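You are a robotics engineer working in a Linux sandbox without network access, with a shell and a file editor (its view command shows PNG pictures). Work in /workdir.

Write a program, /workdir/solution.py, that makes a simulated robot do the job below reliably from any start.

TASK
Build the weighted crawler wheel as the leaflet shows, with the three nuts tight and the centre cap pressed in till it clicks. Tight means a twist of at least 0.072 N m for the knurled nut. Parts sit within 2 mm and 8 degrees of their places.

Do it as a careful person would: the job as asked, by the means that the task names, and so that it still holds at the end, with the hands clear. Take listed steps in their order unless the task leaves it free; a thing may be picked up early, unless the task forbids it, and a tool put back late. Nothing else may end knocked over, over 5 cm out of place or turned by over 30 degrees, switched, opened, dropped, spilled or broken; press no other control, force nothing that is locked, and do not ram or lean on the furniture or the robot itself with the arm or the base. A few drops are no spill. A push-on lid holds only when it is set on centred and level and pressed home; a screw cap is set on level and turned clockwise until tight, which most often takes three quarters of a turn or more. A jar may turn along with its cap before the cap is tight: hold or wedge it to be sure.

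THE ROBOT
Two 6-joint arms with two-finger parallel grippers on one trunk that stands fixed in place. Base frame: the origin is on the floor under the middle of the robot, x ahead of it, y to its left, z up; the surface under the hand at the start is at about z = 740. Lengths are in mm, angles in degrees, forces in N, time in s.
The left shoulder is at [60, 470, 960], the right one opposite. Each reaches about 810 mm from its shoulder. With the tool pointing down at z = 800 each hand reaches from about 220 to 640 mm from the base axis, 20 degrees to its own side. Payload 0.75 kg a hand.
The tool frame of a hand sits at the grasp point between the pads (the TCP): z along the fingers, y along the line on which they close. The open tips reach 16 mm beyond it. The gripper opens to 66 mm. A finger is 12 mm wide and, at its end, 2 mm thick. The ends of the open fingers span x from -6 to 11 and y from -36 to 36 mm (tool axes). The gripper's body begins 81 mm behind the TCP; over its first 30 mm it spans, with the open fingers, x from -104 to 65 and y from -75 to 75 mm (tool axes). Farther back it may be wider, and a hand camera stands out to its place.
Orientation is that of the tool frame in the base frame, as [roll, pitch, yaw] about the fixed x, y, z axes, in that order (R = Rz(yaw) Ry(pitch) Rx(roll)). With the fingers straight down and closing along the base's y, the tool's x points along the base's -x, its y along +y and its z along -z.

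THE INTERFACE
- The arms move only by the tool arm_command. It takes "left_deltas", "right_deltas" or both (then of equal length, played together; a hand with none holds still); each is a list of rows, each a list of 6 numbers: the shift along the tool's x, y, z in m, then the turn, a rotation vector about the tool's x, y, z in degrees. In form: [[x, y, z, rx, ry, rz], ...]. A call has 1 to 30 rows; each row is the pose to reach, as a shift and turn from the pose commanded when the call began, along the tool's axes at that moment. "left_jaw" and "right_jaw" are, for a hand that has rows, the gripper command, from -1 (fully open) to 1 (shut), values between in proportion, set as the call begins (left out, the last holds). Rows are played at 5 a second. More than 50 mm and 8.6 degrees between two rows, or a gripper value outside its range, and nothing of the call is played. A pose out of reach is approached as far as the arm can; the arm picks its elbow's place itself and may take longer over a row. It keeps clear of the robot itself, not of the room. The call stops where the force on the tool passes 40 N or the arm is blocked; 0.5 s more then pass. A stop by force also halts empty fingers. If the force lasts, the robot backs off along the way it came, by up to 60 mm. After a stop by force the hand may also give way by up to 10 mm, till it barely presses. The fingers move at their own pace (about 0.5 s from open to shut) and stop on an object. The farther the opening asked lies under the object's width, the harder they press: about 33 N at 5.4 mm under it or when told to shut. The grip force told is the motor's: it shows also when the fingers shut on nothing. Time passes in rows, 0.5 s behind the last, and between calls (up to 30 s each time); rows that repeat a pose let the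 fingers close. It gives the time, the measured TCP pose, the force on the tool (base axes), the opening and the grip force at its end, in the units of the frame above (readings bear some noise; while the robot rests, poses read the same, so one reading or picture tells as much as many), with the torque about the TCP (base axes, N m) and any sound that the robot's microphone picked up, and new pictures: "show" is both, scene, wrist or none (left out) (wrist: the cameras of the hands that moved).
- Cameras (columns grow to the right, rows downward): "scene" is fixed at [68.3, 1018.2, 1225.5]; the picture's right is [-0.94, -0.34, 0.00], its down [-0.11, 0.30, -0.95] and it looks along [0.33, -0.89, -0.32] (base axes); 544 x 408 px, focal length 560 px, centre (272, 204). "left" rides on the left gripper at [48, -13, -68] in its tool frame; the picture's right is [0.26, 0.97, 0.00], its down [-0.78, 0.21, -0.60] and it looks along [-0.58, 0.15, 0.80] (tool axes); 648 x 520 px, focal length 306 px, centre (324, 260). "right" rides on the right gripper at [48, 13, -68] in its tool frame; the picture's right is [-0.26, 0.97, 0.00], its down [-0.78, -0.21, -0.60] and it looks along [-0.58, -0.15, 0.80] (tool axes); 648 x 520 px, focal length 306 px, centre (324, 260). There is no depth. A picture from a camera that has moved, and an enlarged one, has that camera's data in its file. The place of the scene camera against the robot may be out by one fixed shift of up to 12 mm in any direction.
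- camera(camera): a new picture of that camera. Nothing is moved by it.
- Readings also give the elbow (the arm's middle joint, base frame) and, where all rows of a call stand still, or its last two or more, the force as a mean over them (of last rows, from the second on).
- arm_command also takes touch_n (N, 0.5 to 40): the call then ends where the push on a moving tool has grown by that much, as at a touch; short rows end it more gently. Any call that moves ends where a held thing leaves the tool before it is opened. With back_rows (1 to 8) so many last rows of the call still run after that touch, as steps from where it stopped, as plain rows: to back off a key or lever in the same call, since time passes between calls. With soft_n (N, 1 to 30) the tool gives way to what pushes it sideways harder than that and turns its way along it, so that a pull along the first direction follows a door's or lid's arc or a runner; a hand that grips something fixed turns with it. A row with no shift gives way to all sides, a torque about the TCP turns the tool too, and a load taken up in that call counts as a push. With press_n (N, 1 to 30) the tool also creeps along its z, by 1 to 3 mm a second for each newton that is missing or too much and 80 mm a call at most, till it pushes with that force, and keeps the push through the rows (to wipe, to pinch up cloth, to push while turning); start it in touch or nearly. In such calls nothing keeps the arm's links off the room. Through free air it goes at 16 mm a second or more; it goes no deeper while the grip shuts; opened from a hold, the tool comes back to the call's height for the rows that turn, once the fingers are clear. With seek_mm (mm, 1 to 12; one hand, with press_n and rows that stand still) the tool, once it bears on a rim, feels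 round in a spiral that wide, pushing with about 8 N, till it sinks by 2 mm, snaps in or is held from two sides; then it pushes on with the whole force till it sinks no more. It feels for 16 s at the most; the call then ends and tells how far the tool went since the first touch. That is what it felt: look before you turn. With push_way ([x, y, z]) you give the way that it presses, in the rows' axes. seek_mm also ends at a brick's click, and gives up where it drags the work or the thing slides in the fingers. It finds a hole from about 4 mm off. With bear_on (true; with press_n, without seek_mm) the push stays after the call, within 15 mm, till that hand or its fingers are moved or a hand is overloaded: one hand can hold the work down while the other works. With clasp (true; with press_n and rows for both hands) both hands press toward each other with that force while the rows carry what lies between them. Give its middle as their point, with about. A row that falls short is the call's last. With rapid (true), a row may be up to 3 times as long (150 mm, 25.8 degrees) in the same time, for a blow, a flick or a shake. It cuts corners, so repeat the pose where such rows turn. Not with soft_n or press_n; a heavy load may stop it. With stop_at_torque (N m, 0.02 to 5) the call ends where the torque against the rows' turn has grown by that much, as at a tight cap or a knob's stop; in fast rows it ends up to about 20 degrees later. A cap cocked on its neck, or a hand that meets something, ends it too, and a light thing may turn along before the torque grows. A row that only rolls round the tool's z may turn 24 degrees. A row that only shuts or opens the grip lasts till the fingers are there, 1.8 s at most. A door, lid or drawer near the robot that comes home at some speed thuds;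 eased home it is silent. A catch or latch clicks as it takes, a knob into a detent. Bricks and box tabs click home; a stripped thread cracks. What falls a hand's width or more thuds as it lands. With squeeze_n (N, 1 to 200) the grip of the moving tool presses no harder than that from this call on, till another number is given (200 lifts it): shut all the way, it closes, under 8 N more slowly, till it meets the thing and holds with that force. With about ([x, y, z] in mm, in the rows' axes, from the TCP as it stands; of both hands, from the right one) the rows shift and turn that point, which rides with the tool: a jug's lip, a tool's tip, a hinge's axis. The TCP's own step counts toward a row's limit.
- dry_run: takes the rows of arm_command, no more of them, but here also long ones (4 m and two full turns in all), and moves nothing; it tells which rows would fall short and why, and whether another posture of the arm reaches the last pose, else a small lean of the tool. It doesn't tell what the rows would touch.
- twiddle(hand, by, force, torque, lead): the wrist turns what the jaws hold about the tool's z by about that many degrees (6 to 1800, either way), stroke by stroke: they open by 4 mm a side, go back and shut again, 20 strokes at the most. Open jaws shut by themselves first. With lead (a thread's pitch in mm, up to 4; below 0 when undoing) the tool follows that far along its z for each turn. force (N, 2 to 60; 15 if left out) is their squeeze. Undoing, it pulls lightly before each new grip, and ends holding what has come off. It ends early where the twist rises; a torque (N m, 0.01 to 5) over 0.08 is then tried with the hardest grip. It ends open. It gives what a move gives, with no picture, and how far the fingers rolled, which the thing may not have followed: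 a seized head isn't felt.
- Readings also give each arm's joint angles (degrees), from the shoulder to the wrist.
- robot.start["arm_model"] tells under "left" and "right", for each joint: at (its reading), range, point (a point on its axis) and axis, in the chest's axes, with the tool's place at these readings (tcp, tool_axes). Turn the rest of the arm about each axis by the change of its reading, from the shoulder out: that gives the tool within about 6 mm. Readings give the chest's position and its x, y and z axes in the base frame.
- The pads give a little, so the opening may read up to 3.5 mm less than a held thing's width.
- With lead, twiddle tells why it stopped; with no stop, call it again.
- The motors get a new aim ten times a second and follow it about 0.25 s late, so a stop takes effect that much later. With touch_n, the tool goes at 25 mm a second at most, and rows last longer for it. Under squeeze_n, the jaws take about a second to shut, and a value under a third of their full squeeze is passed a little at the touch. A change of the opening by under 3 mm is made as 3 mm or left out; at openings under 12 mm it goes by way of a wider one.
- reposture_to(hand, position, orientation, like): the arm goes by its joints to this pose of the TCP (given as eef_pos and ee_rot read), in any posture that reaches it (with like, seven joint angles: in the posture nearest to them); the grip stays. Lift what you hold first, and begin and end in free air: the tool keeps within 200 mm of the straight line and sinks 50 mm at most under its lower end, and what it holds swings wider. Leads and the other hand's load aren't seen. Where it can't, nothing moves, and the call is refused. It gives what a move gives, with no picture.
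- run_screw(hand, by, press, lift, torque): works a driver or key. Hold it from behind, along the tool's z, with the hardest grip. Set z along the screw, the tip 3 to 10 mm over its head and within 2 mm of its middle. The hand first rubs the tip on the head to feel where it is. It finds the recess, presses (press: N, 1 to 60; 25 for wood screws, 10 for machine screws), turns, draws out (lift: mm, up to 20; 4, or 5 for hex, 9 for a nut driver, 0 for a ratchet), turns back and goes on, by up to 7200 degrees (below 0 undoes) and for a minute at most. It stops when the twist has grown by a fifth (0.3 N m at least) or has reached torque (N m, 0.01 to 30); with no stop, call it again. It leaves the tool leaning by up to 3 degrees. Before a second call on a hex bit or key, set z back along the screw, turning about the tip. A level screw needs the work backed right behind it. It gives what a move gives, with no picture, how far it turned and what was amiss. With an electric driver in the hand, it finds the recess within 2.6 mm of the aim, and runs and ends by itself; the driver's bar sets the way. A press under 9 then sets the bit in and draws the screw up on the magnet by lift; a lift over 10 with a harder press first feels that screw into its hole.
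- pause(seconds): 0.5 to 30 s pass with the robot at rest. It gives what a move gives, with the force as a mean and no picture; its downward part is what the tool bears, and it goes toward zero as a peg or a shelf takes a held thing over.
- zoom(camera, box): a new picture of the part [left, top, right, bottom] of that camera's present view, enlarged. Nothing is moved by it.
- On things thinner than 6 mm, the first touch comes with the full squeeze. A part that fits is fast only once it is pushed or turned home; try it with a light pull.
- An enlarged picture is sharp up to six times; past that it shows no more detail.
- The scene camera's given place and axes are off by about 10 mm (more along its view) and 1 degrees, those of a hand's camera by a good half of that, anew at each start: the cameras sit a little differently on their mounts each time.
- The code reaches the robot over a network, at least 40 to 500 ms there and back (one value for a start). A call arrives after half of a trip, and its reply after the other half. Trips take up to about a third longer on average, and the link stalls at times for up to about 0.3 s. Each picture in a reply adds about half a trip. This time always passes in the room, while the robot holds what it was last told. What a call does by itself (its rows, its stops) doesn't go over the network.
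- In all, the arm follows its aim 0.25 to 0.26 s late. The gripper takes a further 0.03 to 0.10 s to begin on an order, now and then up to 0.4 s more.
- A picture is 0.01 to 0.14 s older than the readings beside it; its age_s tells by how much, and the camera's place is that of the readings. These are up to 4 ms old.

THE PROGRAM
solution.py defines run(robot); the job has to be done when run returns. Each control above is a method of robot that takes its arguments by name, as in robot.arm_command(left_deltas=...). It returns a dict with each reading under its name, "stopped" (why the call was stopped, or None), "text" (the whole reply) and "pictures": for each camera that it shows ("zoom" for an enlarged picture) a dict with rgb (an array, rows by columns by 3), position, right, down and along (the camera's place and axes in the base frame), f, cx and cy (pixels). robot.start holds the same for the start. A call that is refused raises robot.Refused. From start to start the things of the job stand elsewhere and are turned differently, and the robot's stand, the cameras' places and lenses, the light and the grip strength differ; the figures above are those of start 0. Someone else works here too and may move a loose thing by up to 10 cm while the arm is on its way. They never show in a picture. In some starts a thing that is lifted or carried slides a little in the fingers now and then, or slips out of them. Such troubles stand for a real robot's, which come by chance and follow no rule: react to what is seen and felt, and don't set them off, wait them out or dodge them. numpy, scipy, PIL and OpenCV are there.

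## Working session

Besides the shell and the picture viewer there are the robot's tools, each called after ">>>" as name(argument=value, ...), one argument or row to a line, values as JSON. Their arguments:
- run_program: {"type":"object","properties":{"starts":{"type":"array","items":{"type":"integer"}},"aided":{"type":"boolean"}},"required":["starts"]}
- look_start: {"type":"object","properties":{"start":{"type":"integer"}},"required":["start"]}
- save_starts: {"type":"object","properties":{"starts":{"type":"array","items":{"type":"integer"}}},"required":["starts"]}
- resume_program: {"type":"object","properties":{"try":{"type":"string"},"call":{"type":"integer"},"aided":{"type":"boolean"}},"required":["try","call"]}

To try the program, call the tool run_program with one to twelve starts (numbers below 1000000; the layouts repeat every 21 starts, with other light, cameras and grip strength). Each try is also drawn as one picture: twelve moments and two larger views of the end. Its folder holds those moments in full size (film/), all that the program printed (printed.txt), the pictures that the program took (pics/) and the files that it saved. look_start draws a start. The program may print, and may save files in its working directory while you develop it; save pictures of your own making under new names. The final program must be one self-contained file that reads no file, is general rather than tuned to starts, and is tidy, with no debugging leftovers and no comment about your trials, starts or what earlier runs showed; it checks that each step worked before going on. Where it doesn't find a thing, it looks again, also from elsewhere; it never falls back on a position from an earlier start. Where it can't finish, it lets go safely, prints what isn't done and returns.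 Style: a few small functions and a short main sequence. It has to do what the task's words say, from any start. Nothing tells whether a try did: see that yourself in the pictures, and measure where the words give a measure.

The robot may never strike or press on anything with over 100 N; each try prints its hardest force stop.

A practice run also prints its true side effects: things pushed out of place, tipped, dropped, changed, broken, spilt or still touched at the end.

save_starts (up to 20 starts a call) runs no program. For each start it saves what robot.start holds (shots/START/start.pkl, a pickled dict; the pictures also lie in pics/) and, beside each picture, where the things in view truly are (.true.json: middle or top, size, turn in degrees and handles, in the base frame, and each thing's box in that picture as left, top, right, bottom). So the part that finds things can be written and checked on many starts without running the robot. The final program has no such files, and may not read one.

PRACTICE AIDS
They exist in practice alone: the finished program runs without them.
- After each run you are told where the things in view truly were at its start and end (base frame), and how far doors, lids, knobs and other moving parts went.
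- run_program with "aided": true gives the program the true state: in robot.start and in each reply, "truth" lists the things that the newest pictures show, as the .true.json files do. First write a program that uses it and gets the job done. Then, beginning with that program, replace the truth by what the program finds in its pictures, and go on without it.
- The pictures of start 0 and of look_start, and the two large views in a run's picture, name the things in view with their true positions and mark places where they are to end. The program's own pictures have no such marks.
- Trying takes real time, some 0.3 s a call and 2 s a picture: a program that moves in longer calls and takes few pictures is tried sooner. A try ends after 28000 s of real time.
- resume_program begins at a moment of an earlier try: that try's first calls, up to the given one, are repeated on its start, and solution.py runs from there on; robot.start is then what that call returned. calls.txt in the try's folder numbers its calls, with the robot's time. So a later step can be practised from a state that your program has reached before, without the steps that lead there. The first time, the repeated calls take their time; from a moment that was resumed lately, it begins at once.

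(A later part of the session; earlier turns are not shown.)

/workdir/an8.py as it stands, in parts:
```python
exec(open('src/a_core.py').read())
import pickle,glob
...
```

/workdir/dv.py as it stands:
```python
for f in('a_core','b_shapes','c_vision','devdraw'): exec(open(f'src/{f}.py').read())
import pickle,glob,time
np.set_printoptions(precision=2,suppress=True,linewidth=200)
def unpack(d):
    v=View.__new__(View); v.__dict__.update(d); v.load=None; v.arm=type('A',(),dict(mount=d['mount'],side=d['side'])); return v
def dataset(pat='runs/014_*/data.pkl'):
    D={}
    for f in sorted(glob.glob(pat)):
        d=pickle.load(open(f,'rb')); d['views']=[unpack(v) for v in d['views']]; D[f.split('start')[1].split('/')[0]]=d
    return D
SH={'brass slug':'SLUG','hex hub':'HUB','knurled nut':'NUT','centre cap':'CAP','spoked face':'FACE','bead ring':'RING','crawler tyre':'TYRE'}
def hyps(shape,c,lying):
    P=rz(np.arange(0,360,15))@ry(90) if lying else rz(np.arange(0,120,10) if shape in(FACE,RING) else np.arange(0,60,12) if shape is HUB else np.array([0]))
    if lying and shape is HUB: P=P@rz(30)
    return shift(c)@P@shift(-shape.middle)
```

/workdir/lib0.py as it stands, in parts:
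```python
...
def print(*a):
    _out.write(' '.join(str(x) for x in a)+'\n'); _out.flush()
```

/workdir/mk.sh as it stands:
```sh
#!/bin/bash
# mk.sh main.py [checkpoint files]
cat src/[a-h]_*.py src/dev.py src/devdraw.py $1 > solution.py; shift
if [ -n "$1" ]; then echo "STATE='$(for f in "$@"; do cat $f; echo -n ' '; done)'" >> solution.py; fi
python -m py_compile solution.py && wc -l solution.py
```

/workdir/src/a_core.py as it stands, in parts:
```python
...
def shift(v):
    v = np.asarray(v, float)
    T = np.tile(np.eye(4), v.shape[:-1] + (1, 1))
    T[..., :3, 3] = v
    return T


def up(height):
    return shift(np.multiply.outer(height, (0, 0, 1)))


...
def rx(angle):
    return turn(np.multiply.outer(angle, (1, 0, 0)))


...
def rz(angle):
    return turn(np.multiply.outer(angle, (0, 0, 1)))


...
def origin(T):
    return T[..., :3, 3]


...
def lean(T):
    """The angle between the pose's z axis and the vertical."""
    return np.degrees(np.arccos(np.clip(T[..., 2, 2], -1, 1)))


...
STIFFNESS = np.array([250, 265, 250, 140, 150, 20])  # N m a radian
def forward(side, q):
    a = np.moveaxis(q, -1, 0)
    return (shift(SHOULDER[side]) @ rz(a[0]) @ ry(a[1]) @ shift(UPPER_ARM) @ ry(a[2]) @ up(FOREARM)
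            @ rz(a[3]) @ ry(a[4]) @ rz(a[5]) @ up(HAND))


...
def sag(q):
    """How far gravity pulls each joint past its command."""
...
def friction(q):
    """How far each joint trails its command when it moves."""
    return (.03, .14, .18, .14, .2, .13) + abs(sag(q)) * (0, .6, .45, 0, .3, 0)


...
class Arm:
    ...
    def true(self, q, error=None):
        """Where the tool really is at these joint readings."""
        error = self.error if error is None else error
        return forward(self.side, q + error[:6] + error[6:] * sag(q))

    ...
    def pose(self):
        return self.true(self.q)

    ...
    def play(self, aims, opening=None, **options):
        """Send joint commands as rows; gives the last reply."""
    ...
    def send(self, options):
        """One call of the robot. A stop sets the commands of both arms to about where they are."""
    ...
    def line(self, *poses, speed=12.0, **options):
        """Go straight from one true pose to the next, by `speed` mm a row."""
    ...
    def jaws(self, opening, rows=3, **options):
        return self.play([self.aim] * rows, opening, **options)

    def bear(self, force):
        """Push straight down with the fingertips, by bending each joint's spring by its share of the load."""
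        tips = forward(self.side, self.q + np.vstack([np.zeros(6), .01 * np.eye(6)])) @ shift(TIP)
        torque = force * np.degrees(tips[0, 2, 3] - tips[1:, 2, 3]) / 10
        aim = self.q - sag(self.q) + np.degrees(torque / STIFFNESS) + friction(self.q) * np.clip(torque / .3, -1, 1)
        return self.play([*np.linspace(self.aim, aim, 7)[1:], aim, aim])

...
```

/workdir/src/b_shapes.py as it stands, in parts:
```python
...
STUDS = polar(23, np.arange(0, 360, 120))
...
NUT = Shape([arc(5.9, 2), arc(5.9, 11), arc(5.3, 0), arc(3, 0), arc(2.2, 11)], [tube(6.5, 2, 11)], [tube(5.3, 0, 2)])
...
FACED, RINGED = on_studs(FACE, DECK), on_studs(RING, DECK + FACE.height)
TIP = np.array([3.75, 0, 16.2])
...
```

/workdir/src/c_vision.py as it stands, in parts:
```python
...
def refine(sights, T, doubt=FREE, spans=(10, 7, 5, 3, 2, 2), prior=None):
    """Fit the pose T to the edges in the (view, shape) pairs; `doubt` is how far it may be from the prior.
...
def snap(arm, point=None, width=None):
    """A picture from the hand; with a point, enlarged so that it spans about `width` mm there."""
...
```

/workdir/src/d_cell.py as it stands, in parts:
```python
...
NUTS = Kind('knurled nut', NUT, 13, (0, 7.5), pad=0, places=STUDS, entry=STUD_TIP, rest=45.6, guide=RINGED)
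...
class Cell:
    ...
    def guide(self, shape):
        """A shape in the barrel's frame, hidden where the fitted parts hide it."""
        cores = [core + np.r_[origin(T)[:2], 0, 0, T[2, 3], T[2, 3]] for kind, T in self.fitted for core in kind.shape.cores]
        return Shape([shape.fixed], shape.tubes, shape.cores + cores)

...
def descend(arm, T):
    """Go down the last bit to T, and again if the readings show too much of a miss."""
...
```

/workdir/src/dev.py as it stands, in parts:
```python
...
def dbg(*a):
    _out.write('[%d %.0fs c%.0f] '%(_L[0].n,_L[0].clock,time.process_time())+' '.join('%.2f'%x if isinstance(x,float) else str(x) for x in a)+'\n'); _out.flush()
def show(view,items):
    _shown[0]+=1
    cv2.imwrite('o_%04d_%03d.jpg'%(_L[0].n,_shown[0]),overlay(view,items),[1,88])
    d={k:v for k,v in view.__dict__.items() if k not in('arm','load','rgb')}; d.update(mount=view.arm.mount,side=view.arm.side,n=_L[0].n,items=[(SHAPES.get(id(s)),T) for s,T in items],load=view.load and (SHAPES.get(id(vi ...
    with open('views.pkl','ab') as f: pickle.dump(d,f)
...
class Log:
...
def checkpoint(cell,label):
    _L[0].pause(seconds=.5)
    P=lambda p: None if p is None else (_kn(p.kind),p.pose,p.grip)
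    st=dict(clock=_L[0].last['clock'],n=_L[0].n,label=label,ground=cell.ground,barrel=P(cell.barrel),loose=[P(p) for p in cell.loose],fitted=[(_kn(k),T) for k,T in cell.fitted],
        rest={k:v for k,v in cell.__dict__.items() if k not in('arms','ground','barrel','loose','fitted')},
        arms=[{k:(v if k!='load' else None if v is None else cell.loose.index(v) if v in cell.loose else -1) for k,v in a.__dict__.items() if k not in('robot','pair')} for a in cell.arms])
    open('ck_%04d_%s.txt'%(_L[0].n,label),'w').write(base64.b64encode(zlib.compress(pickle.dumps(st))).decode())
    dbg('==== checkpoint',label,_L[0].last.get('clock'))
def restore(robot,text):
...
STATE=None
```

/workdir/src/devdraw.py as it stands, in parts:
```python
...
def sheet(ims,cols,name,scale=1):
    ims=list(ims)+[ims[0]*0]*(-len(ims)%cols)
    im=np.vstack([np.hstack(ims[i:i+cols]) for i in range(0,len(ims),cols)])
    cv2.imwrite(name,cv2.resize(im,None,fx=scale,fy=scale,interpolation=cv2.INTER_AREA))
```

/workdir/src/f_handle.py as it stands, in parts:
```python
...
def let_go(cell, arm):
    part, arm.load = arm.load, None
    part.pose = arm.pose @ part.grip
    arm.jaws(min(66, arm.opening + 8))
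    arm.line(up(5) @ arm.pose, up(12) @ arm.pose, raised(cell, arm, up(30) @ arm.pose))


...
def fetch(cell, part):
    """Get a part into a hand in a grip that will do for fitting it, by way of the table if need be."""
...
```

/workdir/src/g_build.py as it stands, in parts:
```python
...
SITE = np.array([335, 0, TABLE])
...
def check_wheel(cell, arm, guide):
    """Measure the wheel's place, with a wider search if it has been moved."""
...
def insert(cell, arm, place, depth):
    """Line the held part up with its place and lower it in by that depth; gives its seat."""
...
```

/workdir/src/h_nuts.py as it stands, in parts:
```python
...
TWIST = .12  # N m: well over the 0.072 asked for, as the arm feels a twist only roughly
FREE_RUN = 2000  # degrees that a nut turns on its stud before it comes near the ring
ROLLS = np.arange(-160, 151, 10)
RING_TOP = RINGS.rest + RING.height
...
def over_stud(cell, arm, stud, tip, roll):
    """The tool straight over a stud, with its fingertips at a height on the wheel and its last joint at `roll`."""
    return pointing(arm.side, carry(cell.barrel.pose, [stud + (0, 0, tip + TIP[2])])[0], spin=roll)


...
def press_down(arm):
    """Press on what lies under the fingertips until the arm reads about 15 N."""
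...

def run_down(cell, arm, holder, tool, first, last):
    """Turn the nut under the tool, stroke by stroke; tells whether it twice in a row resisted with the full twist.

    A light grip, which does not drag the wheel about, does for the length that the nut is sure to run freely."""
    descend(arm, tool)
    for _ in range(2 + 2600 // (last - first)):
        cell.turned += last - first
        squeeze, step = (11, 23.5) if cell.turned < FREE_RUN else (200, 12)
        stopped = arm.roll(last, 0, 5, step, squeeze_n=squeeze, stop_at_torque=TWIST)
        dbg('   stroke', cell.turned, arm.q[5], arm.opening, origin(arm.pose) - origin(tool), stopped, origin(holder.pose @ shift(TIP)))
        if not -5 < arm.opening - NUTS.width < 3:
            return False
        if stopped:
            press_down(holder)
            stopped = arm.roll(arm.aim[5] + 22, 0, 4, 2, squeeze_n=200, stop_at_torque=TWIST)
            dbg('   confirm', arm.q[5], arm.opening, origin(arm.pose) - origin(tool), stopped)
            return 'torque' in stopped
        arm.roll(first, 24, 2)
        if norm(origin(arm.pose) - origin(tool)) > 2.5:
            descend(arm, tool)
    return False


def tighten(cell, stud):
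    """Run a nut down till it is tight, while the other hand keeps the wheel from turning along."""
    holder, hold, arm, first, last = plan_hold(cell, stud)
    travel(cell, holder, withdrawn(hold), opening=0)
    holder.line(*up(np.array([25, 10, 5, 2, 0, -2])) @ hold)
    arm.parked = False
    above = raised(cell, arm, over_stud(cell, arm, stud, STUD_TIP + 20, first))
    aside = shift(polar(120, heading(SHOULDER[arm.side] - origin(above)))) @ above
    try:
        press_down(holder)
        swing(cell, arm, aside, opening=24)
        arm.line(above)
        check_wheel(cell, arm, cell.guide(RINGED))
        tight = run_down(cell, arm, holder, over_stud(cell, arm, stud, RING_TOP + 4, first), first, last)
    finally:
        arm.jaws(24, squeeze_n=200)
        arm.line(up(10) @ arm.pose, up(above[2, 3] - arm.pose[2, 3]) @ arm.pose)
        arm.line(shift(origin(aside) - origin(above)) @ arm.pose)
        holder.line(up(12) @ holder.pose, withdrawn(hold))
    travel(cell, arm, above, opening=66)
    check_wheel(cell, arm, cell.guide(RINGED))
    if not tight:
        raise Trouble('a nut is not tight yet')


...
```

```bash
cd /workdir; cut -c1-280 runs/026_start21/dbg.txt | head -42; tail -22 runs/026_start21/calls.txt | cut -c1-250
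```

```text
[309 0s c1] grip for knurled nut right -33.16 direct True tilt 0.00 [ 37.35  22.21 126.51  -0.25  31.82  -9.14]
[312 583s c1]    observe knurled nut right 0.84 [ 316.84 -275.93  738.89] [ 0.76 -2.78 -0.61] 1.39
[312 583s c1] grip for knurled nut right -35.25 direct True tilt 0.00 [ 36.88  22.19 126.78  -0.25  31.57  -9.6 ]
[314 588s c1]       descend [-0.41 -0.13 -0.11]
[315 589s c1]    shut 11.80
[319 603s c2]    grip 0.81 11.80 [ 0.45 -0.04 18.3 ] [ 0.9  -0.07 -0.88] [ 0.77  0.74 -0.01]
[320 603s c2]    wheel 90 0.83 [-1.22  1.97 -0.19] [ 1.03 -0.3   0.73]
[321 606s c2]    over [-1.33  1.03 55.13]
[322 608s c2]    peck [-0.63 -0.59 50.74] [-3.1, -7.5, 1.8]
[328 618s c2]    wheel 90 0.74 [-1.26 -0.55  0.34] [-0.23  0.98 -6.13]
[328 618s c2]       truth [('wheel', [334.0, 4.0, 765.0], -68.0, 0), ('bead ', [335.0, 4.0, 783.0], -68.0, 0), ('knurl', [316.0, 18.0, 795.0], -159.0, 0)]
[328 618s c3] hold -37.18 141 320.76 right -160 150 [  35.47   60.32   70.34   74.17   81.07 -131.6 ] 72.00 -51.63 r 24.00
[331 630s c3]    press 5 7.30 [354.71  -7.3  791.4 ]
[332 632s c3]    press 9 13.40 [355.24  -5.87 791.35]
[333 634s c3]    press 12 17.60 [355.23  -5.08 791.08]
[336 644s c3]    wheel 90 0.71 [ 0.34 -0.18  0.08] [ 0.35 -0.22 -1.5 ]
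[337 646s c3]       descend [1.23 0.38 0.7 ]
[338 651s c3]    stroke 430 149.30 11.80 [-0.71 -0.82  0.89]  [355.32  -4.76 791.21]
[340 661s c3]    stroke 740 149.49 11.80 [ 0.88 -0.41  0.98]  [355.42  -4.65 791.24]
[342 671s c3]    stroke 1050 149.70 11.80 [0.97 0.69 0.6 ]  [355.52  -4.65 791.24]
[344 681s c3]    stroke 1360 149.47 7.20 [2.65 0.69 0.99]  [355.01  -6.36 786.28]
[352 706s c3]    wheel 90 0.75 [-6.44  6.37  0.14] [-1.02  0.2  -2.74]
[352 706s c3] a nut is not tight yet
[352 706s c3]       truth [('wheel', [329.0, 11.0, 765.0], -70.0, 0), ('bead ', [329.0, 11.0, 783.0], -70.0, 0), ('knurl', [312.0, 25.0, 793.0], 60.0, 0)]
[352 706s c4] hold -41.41 157 319.93 right -160 150 [  36.42   58.01   75.52   77.43   77.35 -133.7 ] 72.00 -54.90 r 24.04
[356 724s c4]    press 5 9.30 [347.02  -1.82 791.43]
[357 727s c4]    press 9 10.50 [347.26  -1.34 791.31]
[358 729s c4]    press 12 14.30 [347.46  -0.91 791.35]
[361 739s c5]    wheel 90 0.72 [ 0.27  1.16 -0.31] [ 1.5  -0.25  2.71]
[362 741s c5]       descend [1.31 0.47 0.16]
[363 747s c5]    stroke 1670 149.42 11.80 [ 0.45 -0.34  0.15]  [347.55  -0.15 791.44]
[365 757s c5]    stroke 1980 149.73 11.80 [ 0.85 -0.64  0.45]  [347.67  -0.13 791.46]
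[368 764s c5]    # arm_command None ['left hand out of reach, approached as far as the arm can: row 4 (row 4: joint 6 at its end (1 is at the shoulder); short by 2.0 mm and 3.0 degrees)']
[368 764s c5] the left arm was stopped (out of reach)
[368 764s c5]       truth [('wheel', [329.0, 11.0, 765.0], -70.0, 0), ('bead ', [329.0, 11.0, 783.0], -70.0, 0), ('knurl', [311.0, 25.0, 792.0], 171.0, 0)]
[368 764s c5] grip for knurled nut right -23.52 direct True tilt 0.00 [  33.09   15.97  139.65   -0.25   24.9  -133.4 ]
[369 765s c5]    # arm_command None ['left hand out of reach, approached as far as the arm can: row 1 (row 1: joint 6 at its end (1 is at the shoulder); short by 1.0 mm and 5.0 degrees)']
[369 765s c5] Traceback (most recent call last):
  File "solution.py", line 1303, in run
    start_nut(c,s)
    ~~~~~~~~~^^^^^
  File "solution.py", line 1295, in start_nut
348 690.2 s arm_command
349 695.3 s arm_command
350 702.0 s arm_command
351 706.3 s arm_command
352 706.5 s zoom
353 713.6 s arm_command
354 718.8 s arm_command
355 722.3 s arm_command
356 724.5 s arm_command
357 726.8 s arm_command
358 729.1 s arm_command
359 735.2 s arm_command
360 738.7 s arm_command
361 738.9 s zoom
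362 741.2 s arm_command
363 746.6 s arm_command
364 750.7 s arm_command
365 756.8 s arm_command
366 761.0 s arm_command
367 762.5 s arm_command
368 764.0 s arm_command
369 765.0 s arm_command
```

```bash
cd /workdir; python - <<'E'
s=open('src/a_core.py').read()
a=s.index('    def bear(self')
s=s[:a]+'''    def bear(self, force, wait=0, **options):
        """After `wait` rows, push straight down with the fingertips: each joint's spring bends by its share of the load."""
        tips = forward(self.side, self.q + np.vstack([np.zeros(6), .01 * np.eye(6)])) @ shift(TIP)
        torque = force * np.degrees(tips[0, 2, 3] - tips[1:, 2, 3]) / 10
        aim = self.q - sag(self.q) + np.degrees(torque / STIFFNESS) + friction(self.q) * np.clip(torque / .3, -1, 1)
        return self.play([self.aim] * wait + [*np.linspace(self.aim, aim, 4 + int(force / 2))[1:], aim], **options)

    def roll(self, to, step=23.5, **options):
        """Turn the last joint alone, by `step` degrees a row; gives why it was stopped, if it was."""
        angle = to - self.aim[5]
        angles = np.linspace(0, angle, 2 + int(abs(angle) / step))[1:]
        self.aim = np.r_[self.aim[:5], to]
        return self.send({self.side + '_deltas': [[0, 0, 0, 0, 0, a] for a in angles], **options})['stopped'] or ''
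'''
open('src/a_core.py','w').write(s)
s=open('src/h_nuts.py').read()
a=s.index('def run_down'); b=s.index('def tighten')
s=s[:a]+'''def run_down(cell, arm, holder, tool, first, last):
    """Turn the nut under the tool, stroke by stroke; tells whether it twice in a row resisted with the full twist.

    A light grip, which does not drag the wheel about, does for the length that the nut is sure to run freely."""
    descend(arm, tool)
    for _ in range(2 + 2600 // (last - first)):
        cell.turned += last - first
        squeeze, step = (OPT[0], 23.5) if cell.turned < FREE_RUN else (200, 12)
        arm.bear(OPT[1], 4, opening=0, squeeze_n=squeeze)
        probe(cell, arm, tool, holder, 'grip  ')
        stopped = arm.roll(last, step, stop_at_torque=TWIST)
        probe(cell, arm, tool, holder, 'stroke')
        if not -5 < arm.opening - NUTS.width < 3:
            return False
        if stopped:
            press_down(holder)
            arm.bear(OPT[1], squeeze_n=200)
            stopped = arm.roll(arm.aim[5] + 22, 2, stop_at_torque=TWIST)
            probe(cell, arm, tool, holder, 'confirm')
            return 'torque' in stopped
        arm.bear(0, opening=24)
        arm.roll(first)
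    return False


'''+s[b:]
open('src/h_nuts.py','w').write(s)
open('t5.py','w').write('''
OPT=[200,3]
def probe(c,arm,tool,holder,label):
    T=shift((0,0,16.2+(arm.pose[2,3]-16.2-740-49.6+c.turned/360*.7)))@rx(180)
    view=snap(arm,origin(arm.pose@T@up(6)),40); view.tool,view.camera,view.load=np.eye(4),arm.mount,None
    g,sc=max((refine([(view,NUT)],shift((x,0,z))@T,np.array([5,.4,3,1.5,5,2])) for x in(-3,0,3) for z in (-2,1)),key=lambda f:f[1]); show(view,[(NUT,g)])
    dbg('  ',label,c.turned,'q5 %.0f op %.1f'%(arm.q[5],arm.opening),'off',origin(arm.pose)-origin(tool),'tilt %.1f'%lean(arm.pose@rx(180)),'nut %.2f'%sc,origin(g),g[:2,2]*57.3,'hold',origin(holder.pose@shift(TIP)),[(t['centre'],t['yaw'],t['tilt']) for t in arm.robot.truth or [] if t['name']=='bead ring'])
def tr(c): dbg('      truth',[(t['name'][:5],t['centre'],t['yaw'],t['tilt']) for t in c.arms[0].robot.truth or [] if t['name'] in('knurled nut','wheel barrel','centre cap','bead ring') and abs(t['centre'][1])<80])
def start_nut(c,place):
    part=min((p for p in c.loose if p.kind is NUTS),key=lambda p:norm(p.middle-SITE))
    arm=fetch(c,part); seat=insert(c,arm,place,0)
    arm.jaws(0,squeeze_n=10); arm.roll(arm.aim[5]+120); arm.jaws(20,squeeze_n=200)
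    let_go(c,arm); c.loose.remove(part); c.fitted.append((NUTS,seat@up(NUTS.entry-1.5)))
    c.turned=120; arm.jaws(66); check_wheel(c,arm,c.guide(RINGED)); tr(c)
def run(robot):
    robot=Log(robot); c=restore(robot,STATE); c.setbacks=0
    try:
        for s,o in zip(STUDS[[1,0]],([200,3],[14,3])):
            OPT[:]=o; start_nut(c,s)
            for k in range(2):
                try: tighten(c,s); tr(c); break
                except Trouble as e: dbg(traceback.format_exc()); tr(c)
        checkpoint(c,'nuts')
    except Exception: dbg(traceback.format_exc())
''')
E
./mk.sh t5.py runs/018_start21/ck_0309_ring.txt
```

```text
1316 solution.py
```

>>> resume_program(
  try="018_start21",
  call=309,
  aided=true,
)

```text
start 21: the program ran to its end; ended at 929 s after 157 calls; force stops 0; side effects: none; picture: runs/027_start21/film.png
truly, at the start (base frame, mm): wheel barrel middle [568.0, -83.0, 765.0], turned -81.0 degrees; brass slug middle [506.0, 118.0, 762.0], turned -89.0 degrees; brass slug middle [533.0, -192.0, 755.0], turned 91.0 degrees; brass slug middle [550.0, 63.0, 762.0], turned 147.0 degrees; brass slug middle [514.0, -154.0, 755.0], turned 52.0 degrees; brass slug middle [584.0, 31.0, 762.0], turned 30.0 degrees; brass slug middle [477.0, -70.0, 755.0], turned -99.0 degrees; hex hub middle [600.0, 144.0, 760.0], turned 173.0 degrees; spoked face middle [466.0, 282.0, 747.0], turned -108.0 degrees; crawler tyre middle [590.0, -288.0, 768.0], turned -86.0 degrees; bead ring middle [464.0, -288.0, 757.0], turned -92.0 degrees; knurled nut middle [436.0, -503.0, 745.0], turned 152.0 degrees; knurled nut middle [316.0, -277.0, 745.0], turned 169.0 degrees; knurled nut middle [279.0, -330.0, 745.0], turned -46.0 degrees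; centre cap middle [437.0, -445.0, 755.0], turned 78.0 degrees; wheel tyre board middle [530.0, -345.0, 747.0], turned -92.0 degrees
truly, at the end (base frame, mm): wheel barrel middle [345.0, -16.0, 765.0], turned -6.0 degrees; brass slug middle [328.0, -15.0, 759.0], turned 32.0 degrees; brass slug middle [533.0, -192.0, 755.0], turned 91.0 degrees; brass slug middle [550.0, 63.0, 762.0], turned 147.0 degrees; brass slug middle [514.0, -154.0, 755.0], turned 52.0 degrees; brass slug middle [584.0, 31.0, 762.0], turned 30.0 degrees; brass slug middle [338.0, -1.0, 759.0], turned -102.0 degrees; hex hub middle [345.0, -16.0, 757.0], turned 174.0 degrees; spoked face middle [344.0, -17.0, 773.0], turned -126.0 degrees; crawler tyre middle [344.0, -17.0, 762.0], turned 58.0 degrees; bead ring middle [345.0, -17.0, 783.0], turned -6.0 degrees; knurled nut middle [436.0, -503.0, 745.0], turned 152.0 degrees; knurled nut middle [324.0, -26.0, 791.0], turned -16.0 degrees; knurled nut middle [347.0, 6.0, 794.0], turned -167.0 degrees; centre cap middle [439.0, -443.0, 755.0], turned 51.0 degrees; wheel weight board middle [536.0, 108.0, 747.0], turned -89.0 degrees
```

```bash
cd /workdir; cut -c1-250 runs/027_start21/dbg.txt | grep -v "observe\|grip for\|shut"
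```

```text
[314 588s c1]       descend [-0.41 -0.13 -0.11]
[319 603s c2]    grip 0.80 11.80 [ 0.32 -0.05 18.44] [ 0.77 -0.07 -0.74] [ 0.61  0.58 -0.01]
[320 603s c2]    wheel 90 0.79 [-1.13  1.94 -0.14] [ 1.09 -0.42  0.75]
[321 606s c2]    over [ 0.18  1.09 53.8 ]
[322 608s c2]    peck [ 0.37 -1.01 50.52] [0.1, -0.6, 1.4]
[329 619s c2]    wheel 90 0.78 [-1.47 -0.87  0.2 ] [-0.38  1.2  -3.56]
[329 619s c2]       truth [('wheel', [335.0, 4.0, 765.0], -66.0, 0), ('bead ', [335.0, 4.0, 783.0], -66.0, 0), ('knurl', [316.0, 18.0, 795.0], -157.0, 0)]
[329 619s c3] hold -34.59 133 318.89 right -160 150 [  35.3    57.95   75.79   76.03   78.85 -134.26] 72.00 -53.82 r 24.01
[332 630s c3]    press 5 11.50 [348.44 -13.37 791.21]
[333 632s c3]    press 9 12.70 [348.46 -12.83 791.35]
[334 635s c3]    press 12 14.10 [348.6  -12.12 791.37]
[337 644s c3]    wheel 90 0.74 [ 0.57 -0.42  0.09] [-0.12 -0.09 -0.94]
[338 647s c3]       descend [-0.34 -0.13  0.03]
[340 649s c3]    grip   430 q5 -162 op 11.0 off [-0.74 -0.24 -0.16] tilt 0.2 nut 0.87 [ 0.5  -0.03 15.55] [ 0.33 -0.11] hold [348.36 -12.31 791.31] [([335.0, 4.0, 783.0], -66.0, 0)]
[342 656s c4]    stroke 430 q5 149 op 11.0 off [-0.84 -0.04 -0.97] tilt 0.0 nut 0.89 [ 0.69  0.1  15.24] [-0.87 -1.03] hold [348.35 -12.29 791.43] [([335.0, 4.0, 783.0], -66.0, 0)]
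[346 664s c4]    grip   740 q5 -160 op 11.0 off [-1.25  0.37 -2.55] tilt 0.3 nut 0.81 [ 0.85 -0.07 13.58] [ 1.69 -0.15] hold [348.45 -12.3  791.33] [([334.0, 4.0, 783.0], -66.0, 0)]
[348 669s c4]    stroke 740 q5 150 op 11.0 off [-1.85  0.07 -3.24] tilt 0.4 nut 0.70 [ 1.31 -0.36 11.92] [ 4.63 -0.37] hold [348.47 -12.39 791.33] [([334.0, 4.0, 783.0], -66.0, 0)]
[352 677s c4]    grip   1050 q5 -159 op 11.0 off [-0.65 -0.23 -3.15] tilt 0.2 nut 0.89 [ 0.33  0.05 14.05] [-0.11 -0.66] hold [348.48 -12.5  791.3 ] [([335.0, 4.0, 783.0], -66.0, 0)]
[354 681s c4]    stroke 1050 q5 149 op 11.0 off [-0.96  0.07 -3.65] tilt 0.3 nut 0.87 [ 0.43 -0.06 13.95] [-1.11  0.07] hold [348.46 -12.51 791.41] [([334.0, 4.0, 783.0], -66.0, 0)]
[358 689s c4]    grip   1360 q5 -160 op 11.0 off [-0.55 -0.43 -3.46] tilt 0.2 nut 0.88 [ 0.15 -0.05 14.09] [-0.   -0.06] hold [348.46 -12.61 791.41] [([335.0, 4.0, 783.0], -66.0, 0)]
[360 693s c4]    stroke 1360 q5 150 op 11.0 off [-0.26 -0.13 -3.76] tilt 0.2 nut 0.89 [ 0.33 -0.05 14.16] [-0.75 -0.33] hold [348.46 -12.51 791.41] [([335.0, 4.0, 783.0], -67.0, 0)]
[364 701s c4]    grip   1670 q5 -159 op 11.0 off [-1.15 -1.24 -3.17] tilt 0.4 nut 0.77 [-1.63  0.37 14.54] [ 7.29 -2.17] hold [348.47 -12.62 791.39] [([334.0, 4.0, 783.0], -66.0, 0)]
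[366 705s c4]    stroke 1670 q5 149 op 11.0 off [-0.45 -0.73 -3.57] tilt 0.2 nut 0.86 [-0.3   0.06 14.88] [-0.95 -0.57] hold [348.47 -12.62 791.39] [([334.0, 4.0, 783.0], -66.0, 0)]
[370 713s c4]    grip   1980 q5 -160 op 11.0 off [ 0.06 -1.33 -2.98] tilt 0.3 nut 0.75 [-0.74 -0.03 15.11] [ 1.46 -0.22] hold [348.49 -12.61 791.38] [([335.0, 4.0, 783.0], -67.0, 0)]
[372 717s c5]    stroke 1980 q5 149 op 11.0 off [ 0.85 -0.52 -3.69] tilt 0.3 nut 0.80 [ 1.98 -0.63 11.08] [ 1.55 -0.31] hold [348.49 -12.61 791.38] [([335.0, 4.0, 783.0], -67.0, 0)]
[376 725s c5]    grip   2290 q5 -160 op 11.0 off [ 0.75 -0.63 -3.09] tilt 0.4 nut 0.86 [-0.68  0.04 16.1 ] [ 0.64 -0.36] hold [348.49 -12.61 791.38] [([336.0, 4.0, 783.0], -67.0, 0)]
[377 731s c5]    # arm_command stopped in row 18 (left hand): the torque grew by the amount asked; the commanded pose is now the measured one ['stopped in row 18 (left hand): the torque grew by the amount asked; the commanded pose is now the measured
[378 731s c5]    stroke 2290 q5 37 op 11.0 off [ 1.02  0.88 -3.77] tilt 0.2 nut 0.81 [-0.48  0.06 15.87] [ 0.28 -0.58] hold [348.35 -12.62 791.71] [([336.0, 3.0, 783.0], -68.0, 0)]
[379 734s c5]    press 5 7.50 [348.45 -12.51 791.73]
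[380 736s c5]    press 9 10.00 [348.68 -12.06 791.67]
[381 739s c5]    press 12 13.30 [348.88 -11.51 791.54]
[382 742s c5]    press 15 14.80 [349.15 -10.28 791.16]
[384 745s c5]    # arm_command stopped in row 4 (left hand): the torque grew by the amount asked; the commanded pose is now the measured one ['stopped in row 4 (left hand): the torque grew by the amount asked; the commanded pose is now the measured o
[385 745s c5]    confirm 2290 q5 40 op 11.0 off [ 0.92  0.97 -3.77] tilt 0.2 nut 0.81 [-0.91  0.14 16.29] [ 1.   -0.38] hold [349.   -10.3  791.38] [([336.0, 3.0, 783.0], -68.0, 0)]
[395 770s c5]    wheel 90 0.74 [ 0.52 -0.82  0.15] [-0.53  0.14 -0.82]
[395 770s c5]       truth [('wheel', [336.0, 4.0, 765.0], -67.0, 0), ('bead ', [336.0, 3.0, 783.0], -68.0, 0), ('knurl', [318.0, 18.0, 791.0], -77.0, 0)]
[401 791s c6]       descend [-0.   -0.37 -0.29]
[405 800s c7]    grip 0.86 11.00 [ 1.2  -0.1  17.56] [ 1.81 -0.11 -1.35] [ 1.35  0.57 -0.01]
[406 800s c7]    wheel 90 0.75 [ 0.08  1.29 -0.27] [ 0.19 -0.   -0.  ]
[407 803s c7]    over [-0.72  0.57 51.41]
[408 806s c7]    peck [ 1.3   0.56 50.26] [3.7, 8.1, 1.8]
[409 809s c7]    peck [ 0.08 -0.28 50.43] [-10.2, -17.5, -1.7]
[416 820s c7]    wheel 90 0.73 [ 0.88 -2.65 -0.17] [ 0.14 -0.14 -2.78]
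[416 820s c7]       truth [('wheel', [337.0, 2.0, 765.0], -68.0, 0), ('bead ', [337.0, 1.0, 783.0], -68.0, 0), ('knurl', [318.0, 16.0, 791.0], -78.0, 0), ('knurl', [358.0, 10.0, 795.0], -119.0, 0)]
[416 820s c8] hold -159.13 19 81.15 right -160 10 [  46.29   42.29  116.99  134.26   57.45 -166.5 ] 72.00 -94.71 r 24.05
[419 832s c8]    press 5 7.20 [319.38 -12.33 790.82]
[420 834s c8]    press 9 10.20 [319.61 -12.39 790.68]
[421 837s c8]    press 12 16.60 [319.71 -12.78 790.7 ]
[424 846s c8]    wheel 90 0.77 [ 0.07 -0.33  0.28] [ 0.1  -0.37  0.46]
[425 849s c8]       descend [1.19 0.1  0.29]
[427 852s c8]    grip   290 q5 -162 op 12.2 off [ 0.04 -0.92 -0.52] tilt 0.2 nut 0.84 [-1.1  -0.12 15.45] [1.39 0.31] hold [319.   -12.56 790.72] [([337.0, 1.0, 783.0], -68.0, 0)]
[429 855s c8]    stroke 290 q5 10 op 11.8 off [-0.27  0.08 -2.21] tilt 0.1 nut 0.69 [ 0.31  0.05 13.12] [ 4.42 -0.69] hold [318.9  -12.56 790.72] [([336.0, 1.0, 783.0], -68.0, 0)]
[433 862s c8]    grip   460 q5 -160 op 10.6 off [ 1.12  0.09 -3.31] tilt 0.2 nut 0.63 [-2.17 -0.37  8.97] [ 2.27 -0.59] hold [321.06 -14.07 790.62] [([339.0, 3.0, 783.0], -58.0, 0)]
[435 865s c8]    stroke 460 q5 10 op 10.3 off [ 2.47  4.6  -3.86] tilt 0.8 nut 0.48 [-0.56  0.38 16.27] [-0.57 -0.22] hold [321.59 -14.37 790.62] [([342.0, 0.0, 783.0], -66.0, 0)]
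[439 872s c9]    grip   630 q5 -160 op 12.2 off [ 3.17  4.11 -3.88] tilt 0.5 nut 0.89 [ 5.01 -0.09 12.65] [-0.15  0.01] hold [321.39 -14.37 790.61] [([341.0, 0.0, 783.0], -66.0, 0)]
[441 876s c9]    stroke 630 q5 10 op 11.8 off [ 0.51  1.4  -3.79] tilt 0.4 nut 0.25 [ 4.4  -0.39 11.03] [-3.21 -0.71] hold [319.84 -13.37 790.72] [([337.0, 4.0, 783.0], -57.0, 0)]
[445 889s c9]    grip   800 q5 -156 op 28.1 off [-27.35 -11.12  -8.72] tilt 1.5 nut 0.26 [ 0.59 -0.04  5.48] [ 2.72 -0.14] hold [341.33 -25.33 789.58] [([347.0, -14.0, 783.0], 17.0, 0)]
[446 891s c9]    # arm_command stopped in row 5 (left hand): the torque grew by the amount asked; the commanded pose is now the measured one ['stopped in row 5 (left hand): the torque grew by the amount asked; the commanded pose is now the measured o
[447 891s c9]    stroke 800 q5 -92 op 14.1 off [-23.02  -7.    -9.19] tilt 1.9 nut 0.40 [-3.73  0.54 10.43] [ 2.81 -1.64] hold [334.72 -21.22 789.38] [([346.0, -17.0, 783.0], -7.0, 0)]
[448 893s c9]    press 5 5.00 [336.36 -22.54 789.26]
[449 896s c9]    press 9 12.60 [336.25 -22.84 789.25]
[450 898s c9]    press 12 12.50 [336.01 -23.13 789.16]
[451 901s c9]    press 15 16.20 [336.   -23.25 789.13]
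[453 904s c9]    # arm_command stopped in row 3 (left hand): the torque grew by the amount asked; the commanded pose is now the measured one ['stopped in row 3 (left hand): the torque grew by the amount asked; the commanded pose is now the measured o
[454 904s c9]    confirm 800 q5 -92 op 12.5 off [-23.21  -7.5   -9.11] tilt 1.6 nut 0.38 [-4.15  0.19 11.77] [-2.39  0.24] hold [336.14 -23.34 789.35] [([346.0, -18.0, 783.0], -7.0, 0)]
[463 926s c9]    wheel 90 0.29 [ 1.03 -6.7  -0.79] [0.35 0.32 5.32]
[464 926s c10]    wheel 170 0.82 [  8.25 -17.08   0.16] [ 0.69  0.37 61.27]
[465 926s c10]    wheel 90 0.79 [ 0.66 -0.39  0.43] [-0.51 -0.57  1.9 ]
[465 926s c10]       truth [('wheel', [345.0, -16.0, 765.0], -6.0, 0), ('bead ', [345.0, -17.0, 783.0], -6.0, 0), ('knurl', [324.0, -26.0, 791.0], -16.0, 0), ('knurl', [347.0, 6.0, 794.0], -167.0, 0)]
[466 929s c10] ==== checkpoint nuts 928.70
```

```bash
cd /workdir; python - <<'E'
s=open('src/h_nuts.py').read()
a=s.index('def run_down'); b=s.index('def tighten')
s=s[:a]+'''def run_down(arm, holder, tool, first, last):
    """Turn the nut under the tool, stroke by stroke; tells whether it twice in a row resisted with the full twist.

    The hand bears down a little as it turns, or the nut would lift the wheel off the bench."""
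    descend(arm, tool)
    for _ in range(2 + 2600 // (last - first)):
        arm.bear(3, wait=4, opening=0)
        stopped = arm.roll(last, 12, stop_at_torque=TWIST)
        dbg('   stroke', arm.q[5], arm.opening, origin(arm.pose) - origin(tool), stopped[:60], origin(holder.pose @ shift(TIP)))
        drift = (origin(arm.pose) - origin(tool)) * (1, 1, 0)
        if not -5 < arm.opening - NUTS.width < 3 or norm(drift) > 6:
            return False
        if stopped:
            press_down(holder)
            arm.bear(3)
            stopped = arm.roll(arm.aim[5] + 22, 2, stop_at_torque=TWIST)
            dbg('   confirm', arm.q[5], arm.opening, origin(arm.pose) - origin(tool), stopped[:60])
            return 'torque' in stopped and -5 < arm.opening - NUTS.width < 3
        arm.line(shift(drift) @ tool @ rz(last - first), opening=24)
        dbg('   lifted', origin(arm.pose) - origin(tool))
        arm.roll(first)
    return False


'''+s[b:]
s=s.replace("run_down(cell, arm, holder, over_stud(cell, arm, stud, RING_TOP + 4","run_down(arm, holder, over_stud(cell, arm, stud, RING_TOP + 5")
s=s.replace("FREE_RUN = 2000  # degrees that a nut turns on its stud before it comes near the ring\n","")
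open('src/h_nuts.py','w').write(s)
E
python - <<'E'
import json,glob,collections
for s in range(21):
    T={}
    for f in glob.glob(f'/workdir/shots/{s}/pics/*.true.json'):
        d=json.load(open(f)); 
        if s==0 and not T: print(type(d), (d if isinstance(d,list) else list(d.items()))[0])
        for t in (d if isinstance(d,list) else d['things']): T[t['name'],tuple(t.get('centre',t.get('middle',[0])))]=t
    print(s,dict(collections.Counter(k[0] for k in T)))
E
```

```text
<class 'dict'> ('time_s', 0.0)
0 {'wheel barrel': 1, 'brass slug': 6, 'hex hub': 1, 'spoked face': 1, 'crawler tyre': 1, 'bead ring': 1, 'knurled nut': 2, 'centre cap': 1, 'wheel tyre board': 1, 'wheel weight board': 1}
1 {'wheel barrel': 1, 'brass slug': 6, 'hex hub': 1, 'spoked face': 1, 'crawler tyre': 1, 'bead ring': 1, 'knurled nut': 2, 'centre cap': 1, 'wheel weight board': 1, 'wheel tyre board': 1}
2 {'wheel barrel': 1, 'brass slug': 6, 'hex hub': 1, 'spoked face': 1, 'crawler tyre': 1, 'bead ring': 1, 'knurled nut': 3, 'centre cap': 1, 'wheel tyre board': 1}
3 {'wheel barrel': 1, 'brass slug': 6, 'hex hub': 1, 'spoked face': 1, 'crawler tyre': 1, 'bead ring': 1, 'knurled nut': 1, 'centre cap': 1, 'wheel weight board': 1, 'wheel tyre board': 1}
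4 {'wheel barrel': 1, 'brass slug': 6, 'hex hub': 1, 'spoked face': 1, 'crawler tyre': 1, 'bead ring': 1, 'knurled nut': 3, 'centre cap': 1, 'wheel weight board': 1}
5 {'wheel barrel': 1, 'brass slug': 6, 'hex hub': 1, 'spoked face': 1, 'crawler tyre': 1, 'bead ring': 1, 'knurled nut': 3, 'centre cap': 1, 'wheel tyre board': 1}
6 {'wheel barrel': 1, 'brass slug': 6, 'hex hub': 1, 'spoked face': 1, 'crawler tyre': 1, 'bead ring': 1, 'knurled nut': 2, 'centre cap': 1, 'wheel tyre board': 1, 'orange phase lead': 1}
7 {'wheel barrel': 1, 'brass slug': 6, 'hex hub': 1, 'spoked face': 1, 'crawler tyre': 1, 'bead ring': 1, 'knurled nut': 3, 'centre cap': 1, 'wheel tyre board': 1}
8 {'wheel barrel': 1, 'brass slug': 6, 'hex hub': 1, 'spoked face': 1, 'crawler tyre': 1, 'bead ring': 1, 'knurled nut': 3, 'centre cap': 1, 'wheel weight board': 1}
9 {'wheel barrel': 1, 'brass slug': 6, 'hex hub': 1, 'spoked face': 1, 'crawler tyre': 1, 'bead ring': 1, 'knurled nut': 3, 'centre cap': 1, 'wheel tyre board': 1}
10 {'wheel barrel': 1, 'brass slug': 6, 'hex hub': 1, 'spoked face': 1, 'crawler tyre': 1, 'bead ring': 1, 'knurled nut': 3, 'centre cap': 1, 'wheel tyre board': 1}
11 {'wheel barrel': 1, 'brass slug': 6, 'hex hub': 1, 'spoked face': 1, 'crawler tyre': 1, 'bead ring': 1, 'knurled nut': 3, 'centre cap': 1, 'wheel weight board': 1}
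12 {'wheel barrel': 1, 'brass slug': 6, 'hex hub': 1, 'spoked face': 1, 'crawler tyre': 1, 'bead ring': 1, 'knurled nut': 3, 'centre cap': 1, 'wheel weight board': 1}
13 {'wheel barrel': 1, 'brass slug': 6, 'hex hub': 1, 'spoked face': 1, 'crawler tyre': 1, 'bead ring': 1, 'knurled nut': 3, 'centre cap': 1, 'wheel weight board': 1}
14 {'wheel barrel': 1, 'brass slug': 6, 'hex hub': 1, 'spoked face': 1, 'crawler tyre': 1, 'bead ring': 1, 'knurled nut': 3, 'centre cap': 1, 'wheel weight board': 1}
15 {'wheel barrel': 1, 'brass slug': 6, 'hex hub': 1, 'spoked face': 1, 'crawler tyre': 1, 'bead ring': 1, 'knurled nut': 3, 'centre cap': 1, 'wheel tyre board': 1}
16 {'wheel barrel': 1, 'brass slug': 6, 'hex hub': 1, 'spoked face': 1, 'crawler tyre': 1, 'bead ring': 1, 'knurled nut': 3, 'centre cap': 1, 'wheel tyre board': 1}
17 {'wheel barrel': 1, 'brass slug': 6, 'hex hub': 1, 'spoked face': 1, 'crawler tyre': 1, 'bead ring': 1, 'knurled nut': 2, 'centre cap': 1, 'wheel weight board': 1, 'wheel tyre board': 1}
18 {'wheel barrel': 1, 'brass slug': 6, 'hex hub': 1, 'spoked face': 1, 'crawler tyre': 1, 'bead ring': 1, 'knurled nut': 3, 'centre cap': 1, 'wheel weight board': 1}
19 {'wheel barrel': 1, 'brass slug': 6, 'hex hub': 1, 'spoked face': 1, 'crawler tyre': 1, 'bead ring': 1, 'knurled nut': 3, 'centre cap': 1, 'wheel weight board': 1}
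20 {'wheel barrel': 1, 'brass slug': 6, 'hex hub': 1, 'spoked face': 1, 'crawler tyre': 1, 'bead ring': 1, 'knurled nut': 3, 'centre cap': 1, 'wheel weight board': 1}
```

View /workdir/start0/pics/000_scene.png

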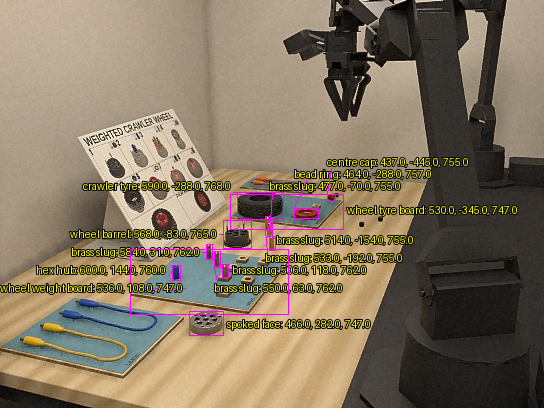

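```bash
cd /workdir; cat > q2.py <<'E'
exec(open('dv.py').read())
D=dataset()
for s,d in D.items(): print(s,d.keys(),len(d['views']),[getattr(v,'tag',None) for v in d['views']][:40])
d=D['34']; print(d['views'][0].__dict__.keys())
V=[v for v in d['views'] if v.f<320][:18]
sheet([v.rgb[...,::-1] for v in V[:12]],4,'v/a.png',.7)
E
python q2.py | cut -c1-600
```

```text
29 dict_keys(['views', 'truth', 'barrel']) 41 [None, None, None, None, None, None, None, None, None, None, None, None, None, None, None, None, None, None, None, None, None, None, None, None, None, None, None, None, None, None, None, None, None, None, None, None, None, None, None, None]
34 dict_keys(['views', 'truth', 'barrel']) 39 [None, None, None, None, None, None, None, None, None, None, None, None, None, None, None, None, None, None, None, None, None, None, None, None, None, None, None, None, None, None, None, None, None, None, None, None, None, None, None]
36 dict_keys(['views', 'truth', 'barrel']) 41 [None, None, None, None, None, None, None, None, None, None, None, None, None, None, None, None, None, None, None, None, None, None, None, None, None, None, None, None, None, None, None, None, None, None, None, None, None, None, None, None]
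38 dict_keys(['views', 'truth', 'barrel']) 39 [None, None, None, None, None, None, None, None, None, None, None, None, None, None, None, None, None, None, None, None, None, None, None, None, None, None, None, None, None, None, None, None, None, None, None, None, None, None, None]
dict_keys(['rgb', 'f', 'centre', 'q', 'side', 'opening', 'tool', 'camera', 'mount', 'kind', 'load', 'arm'])
```

View /workdir/v/a.png

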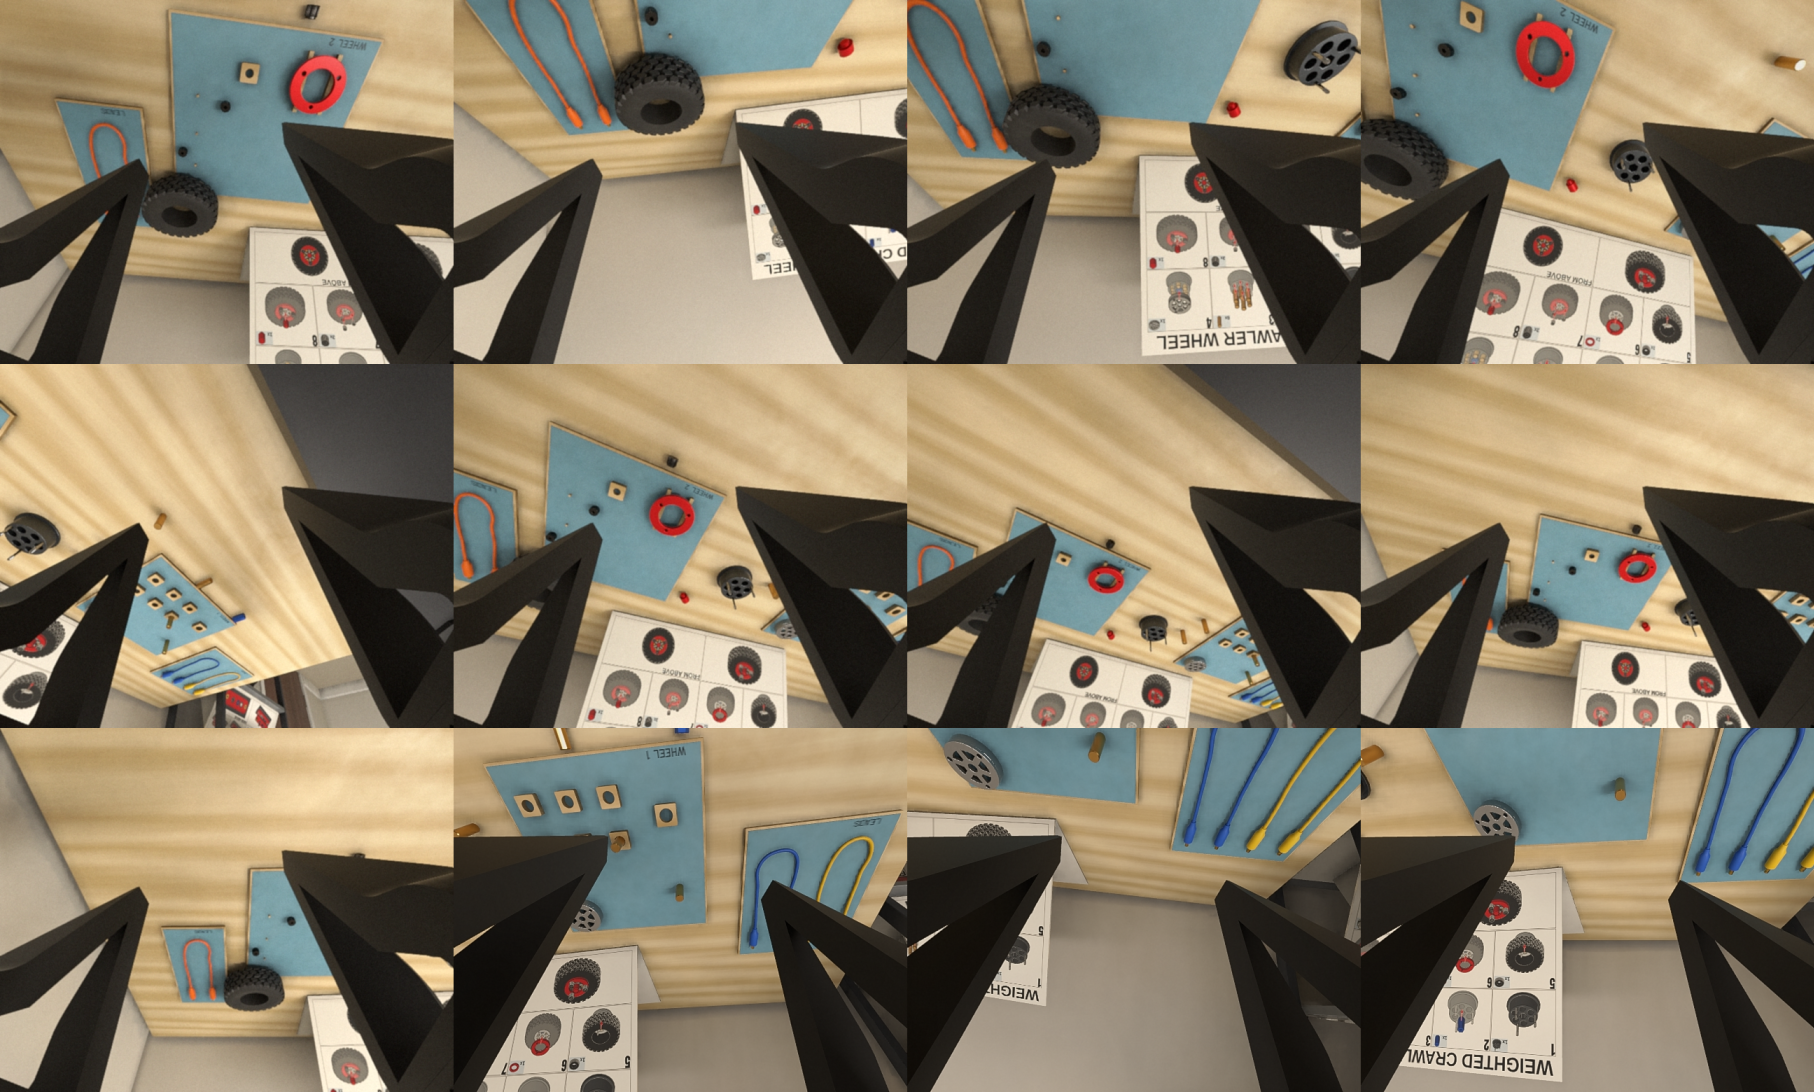

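```bash
cd /workdir; python - <<'E'
import cv2,numpy as np
ims=[cv2.imread(f'shots/{s}/pics/000_scene.png')[90:400,0:440] for s in range(21)]
ims+= [ims[0]*0]*3
im=np.vstack([np.hstack(ims[i:i+6]) for i in range(0,24,6)])
cv2.imwrite('v/a.png',cv2.resize(im,None,fx=.72,fy=.72,interpolation=cv2.INTER_AREA))
E
ls shots/3/pics
```

```text
000_left.json
000_left.png
000_left.true.json
000_right.json
000_right.png
000_right.true.json
000_scene.json
000_scene.png
000_scene.true.json
```

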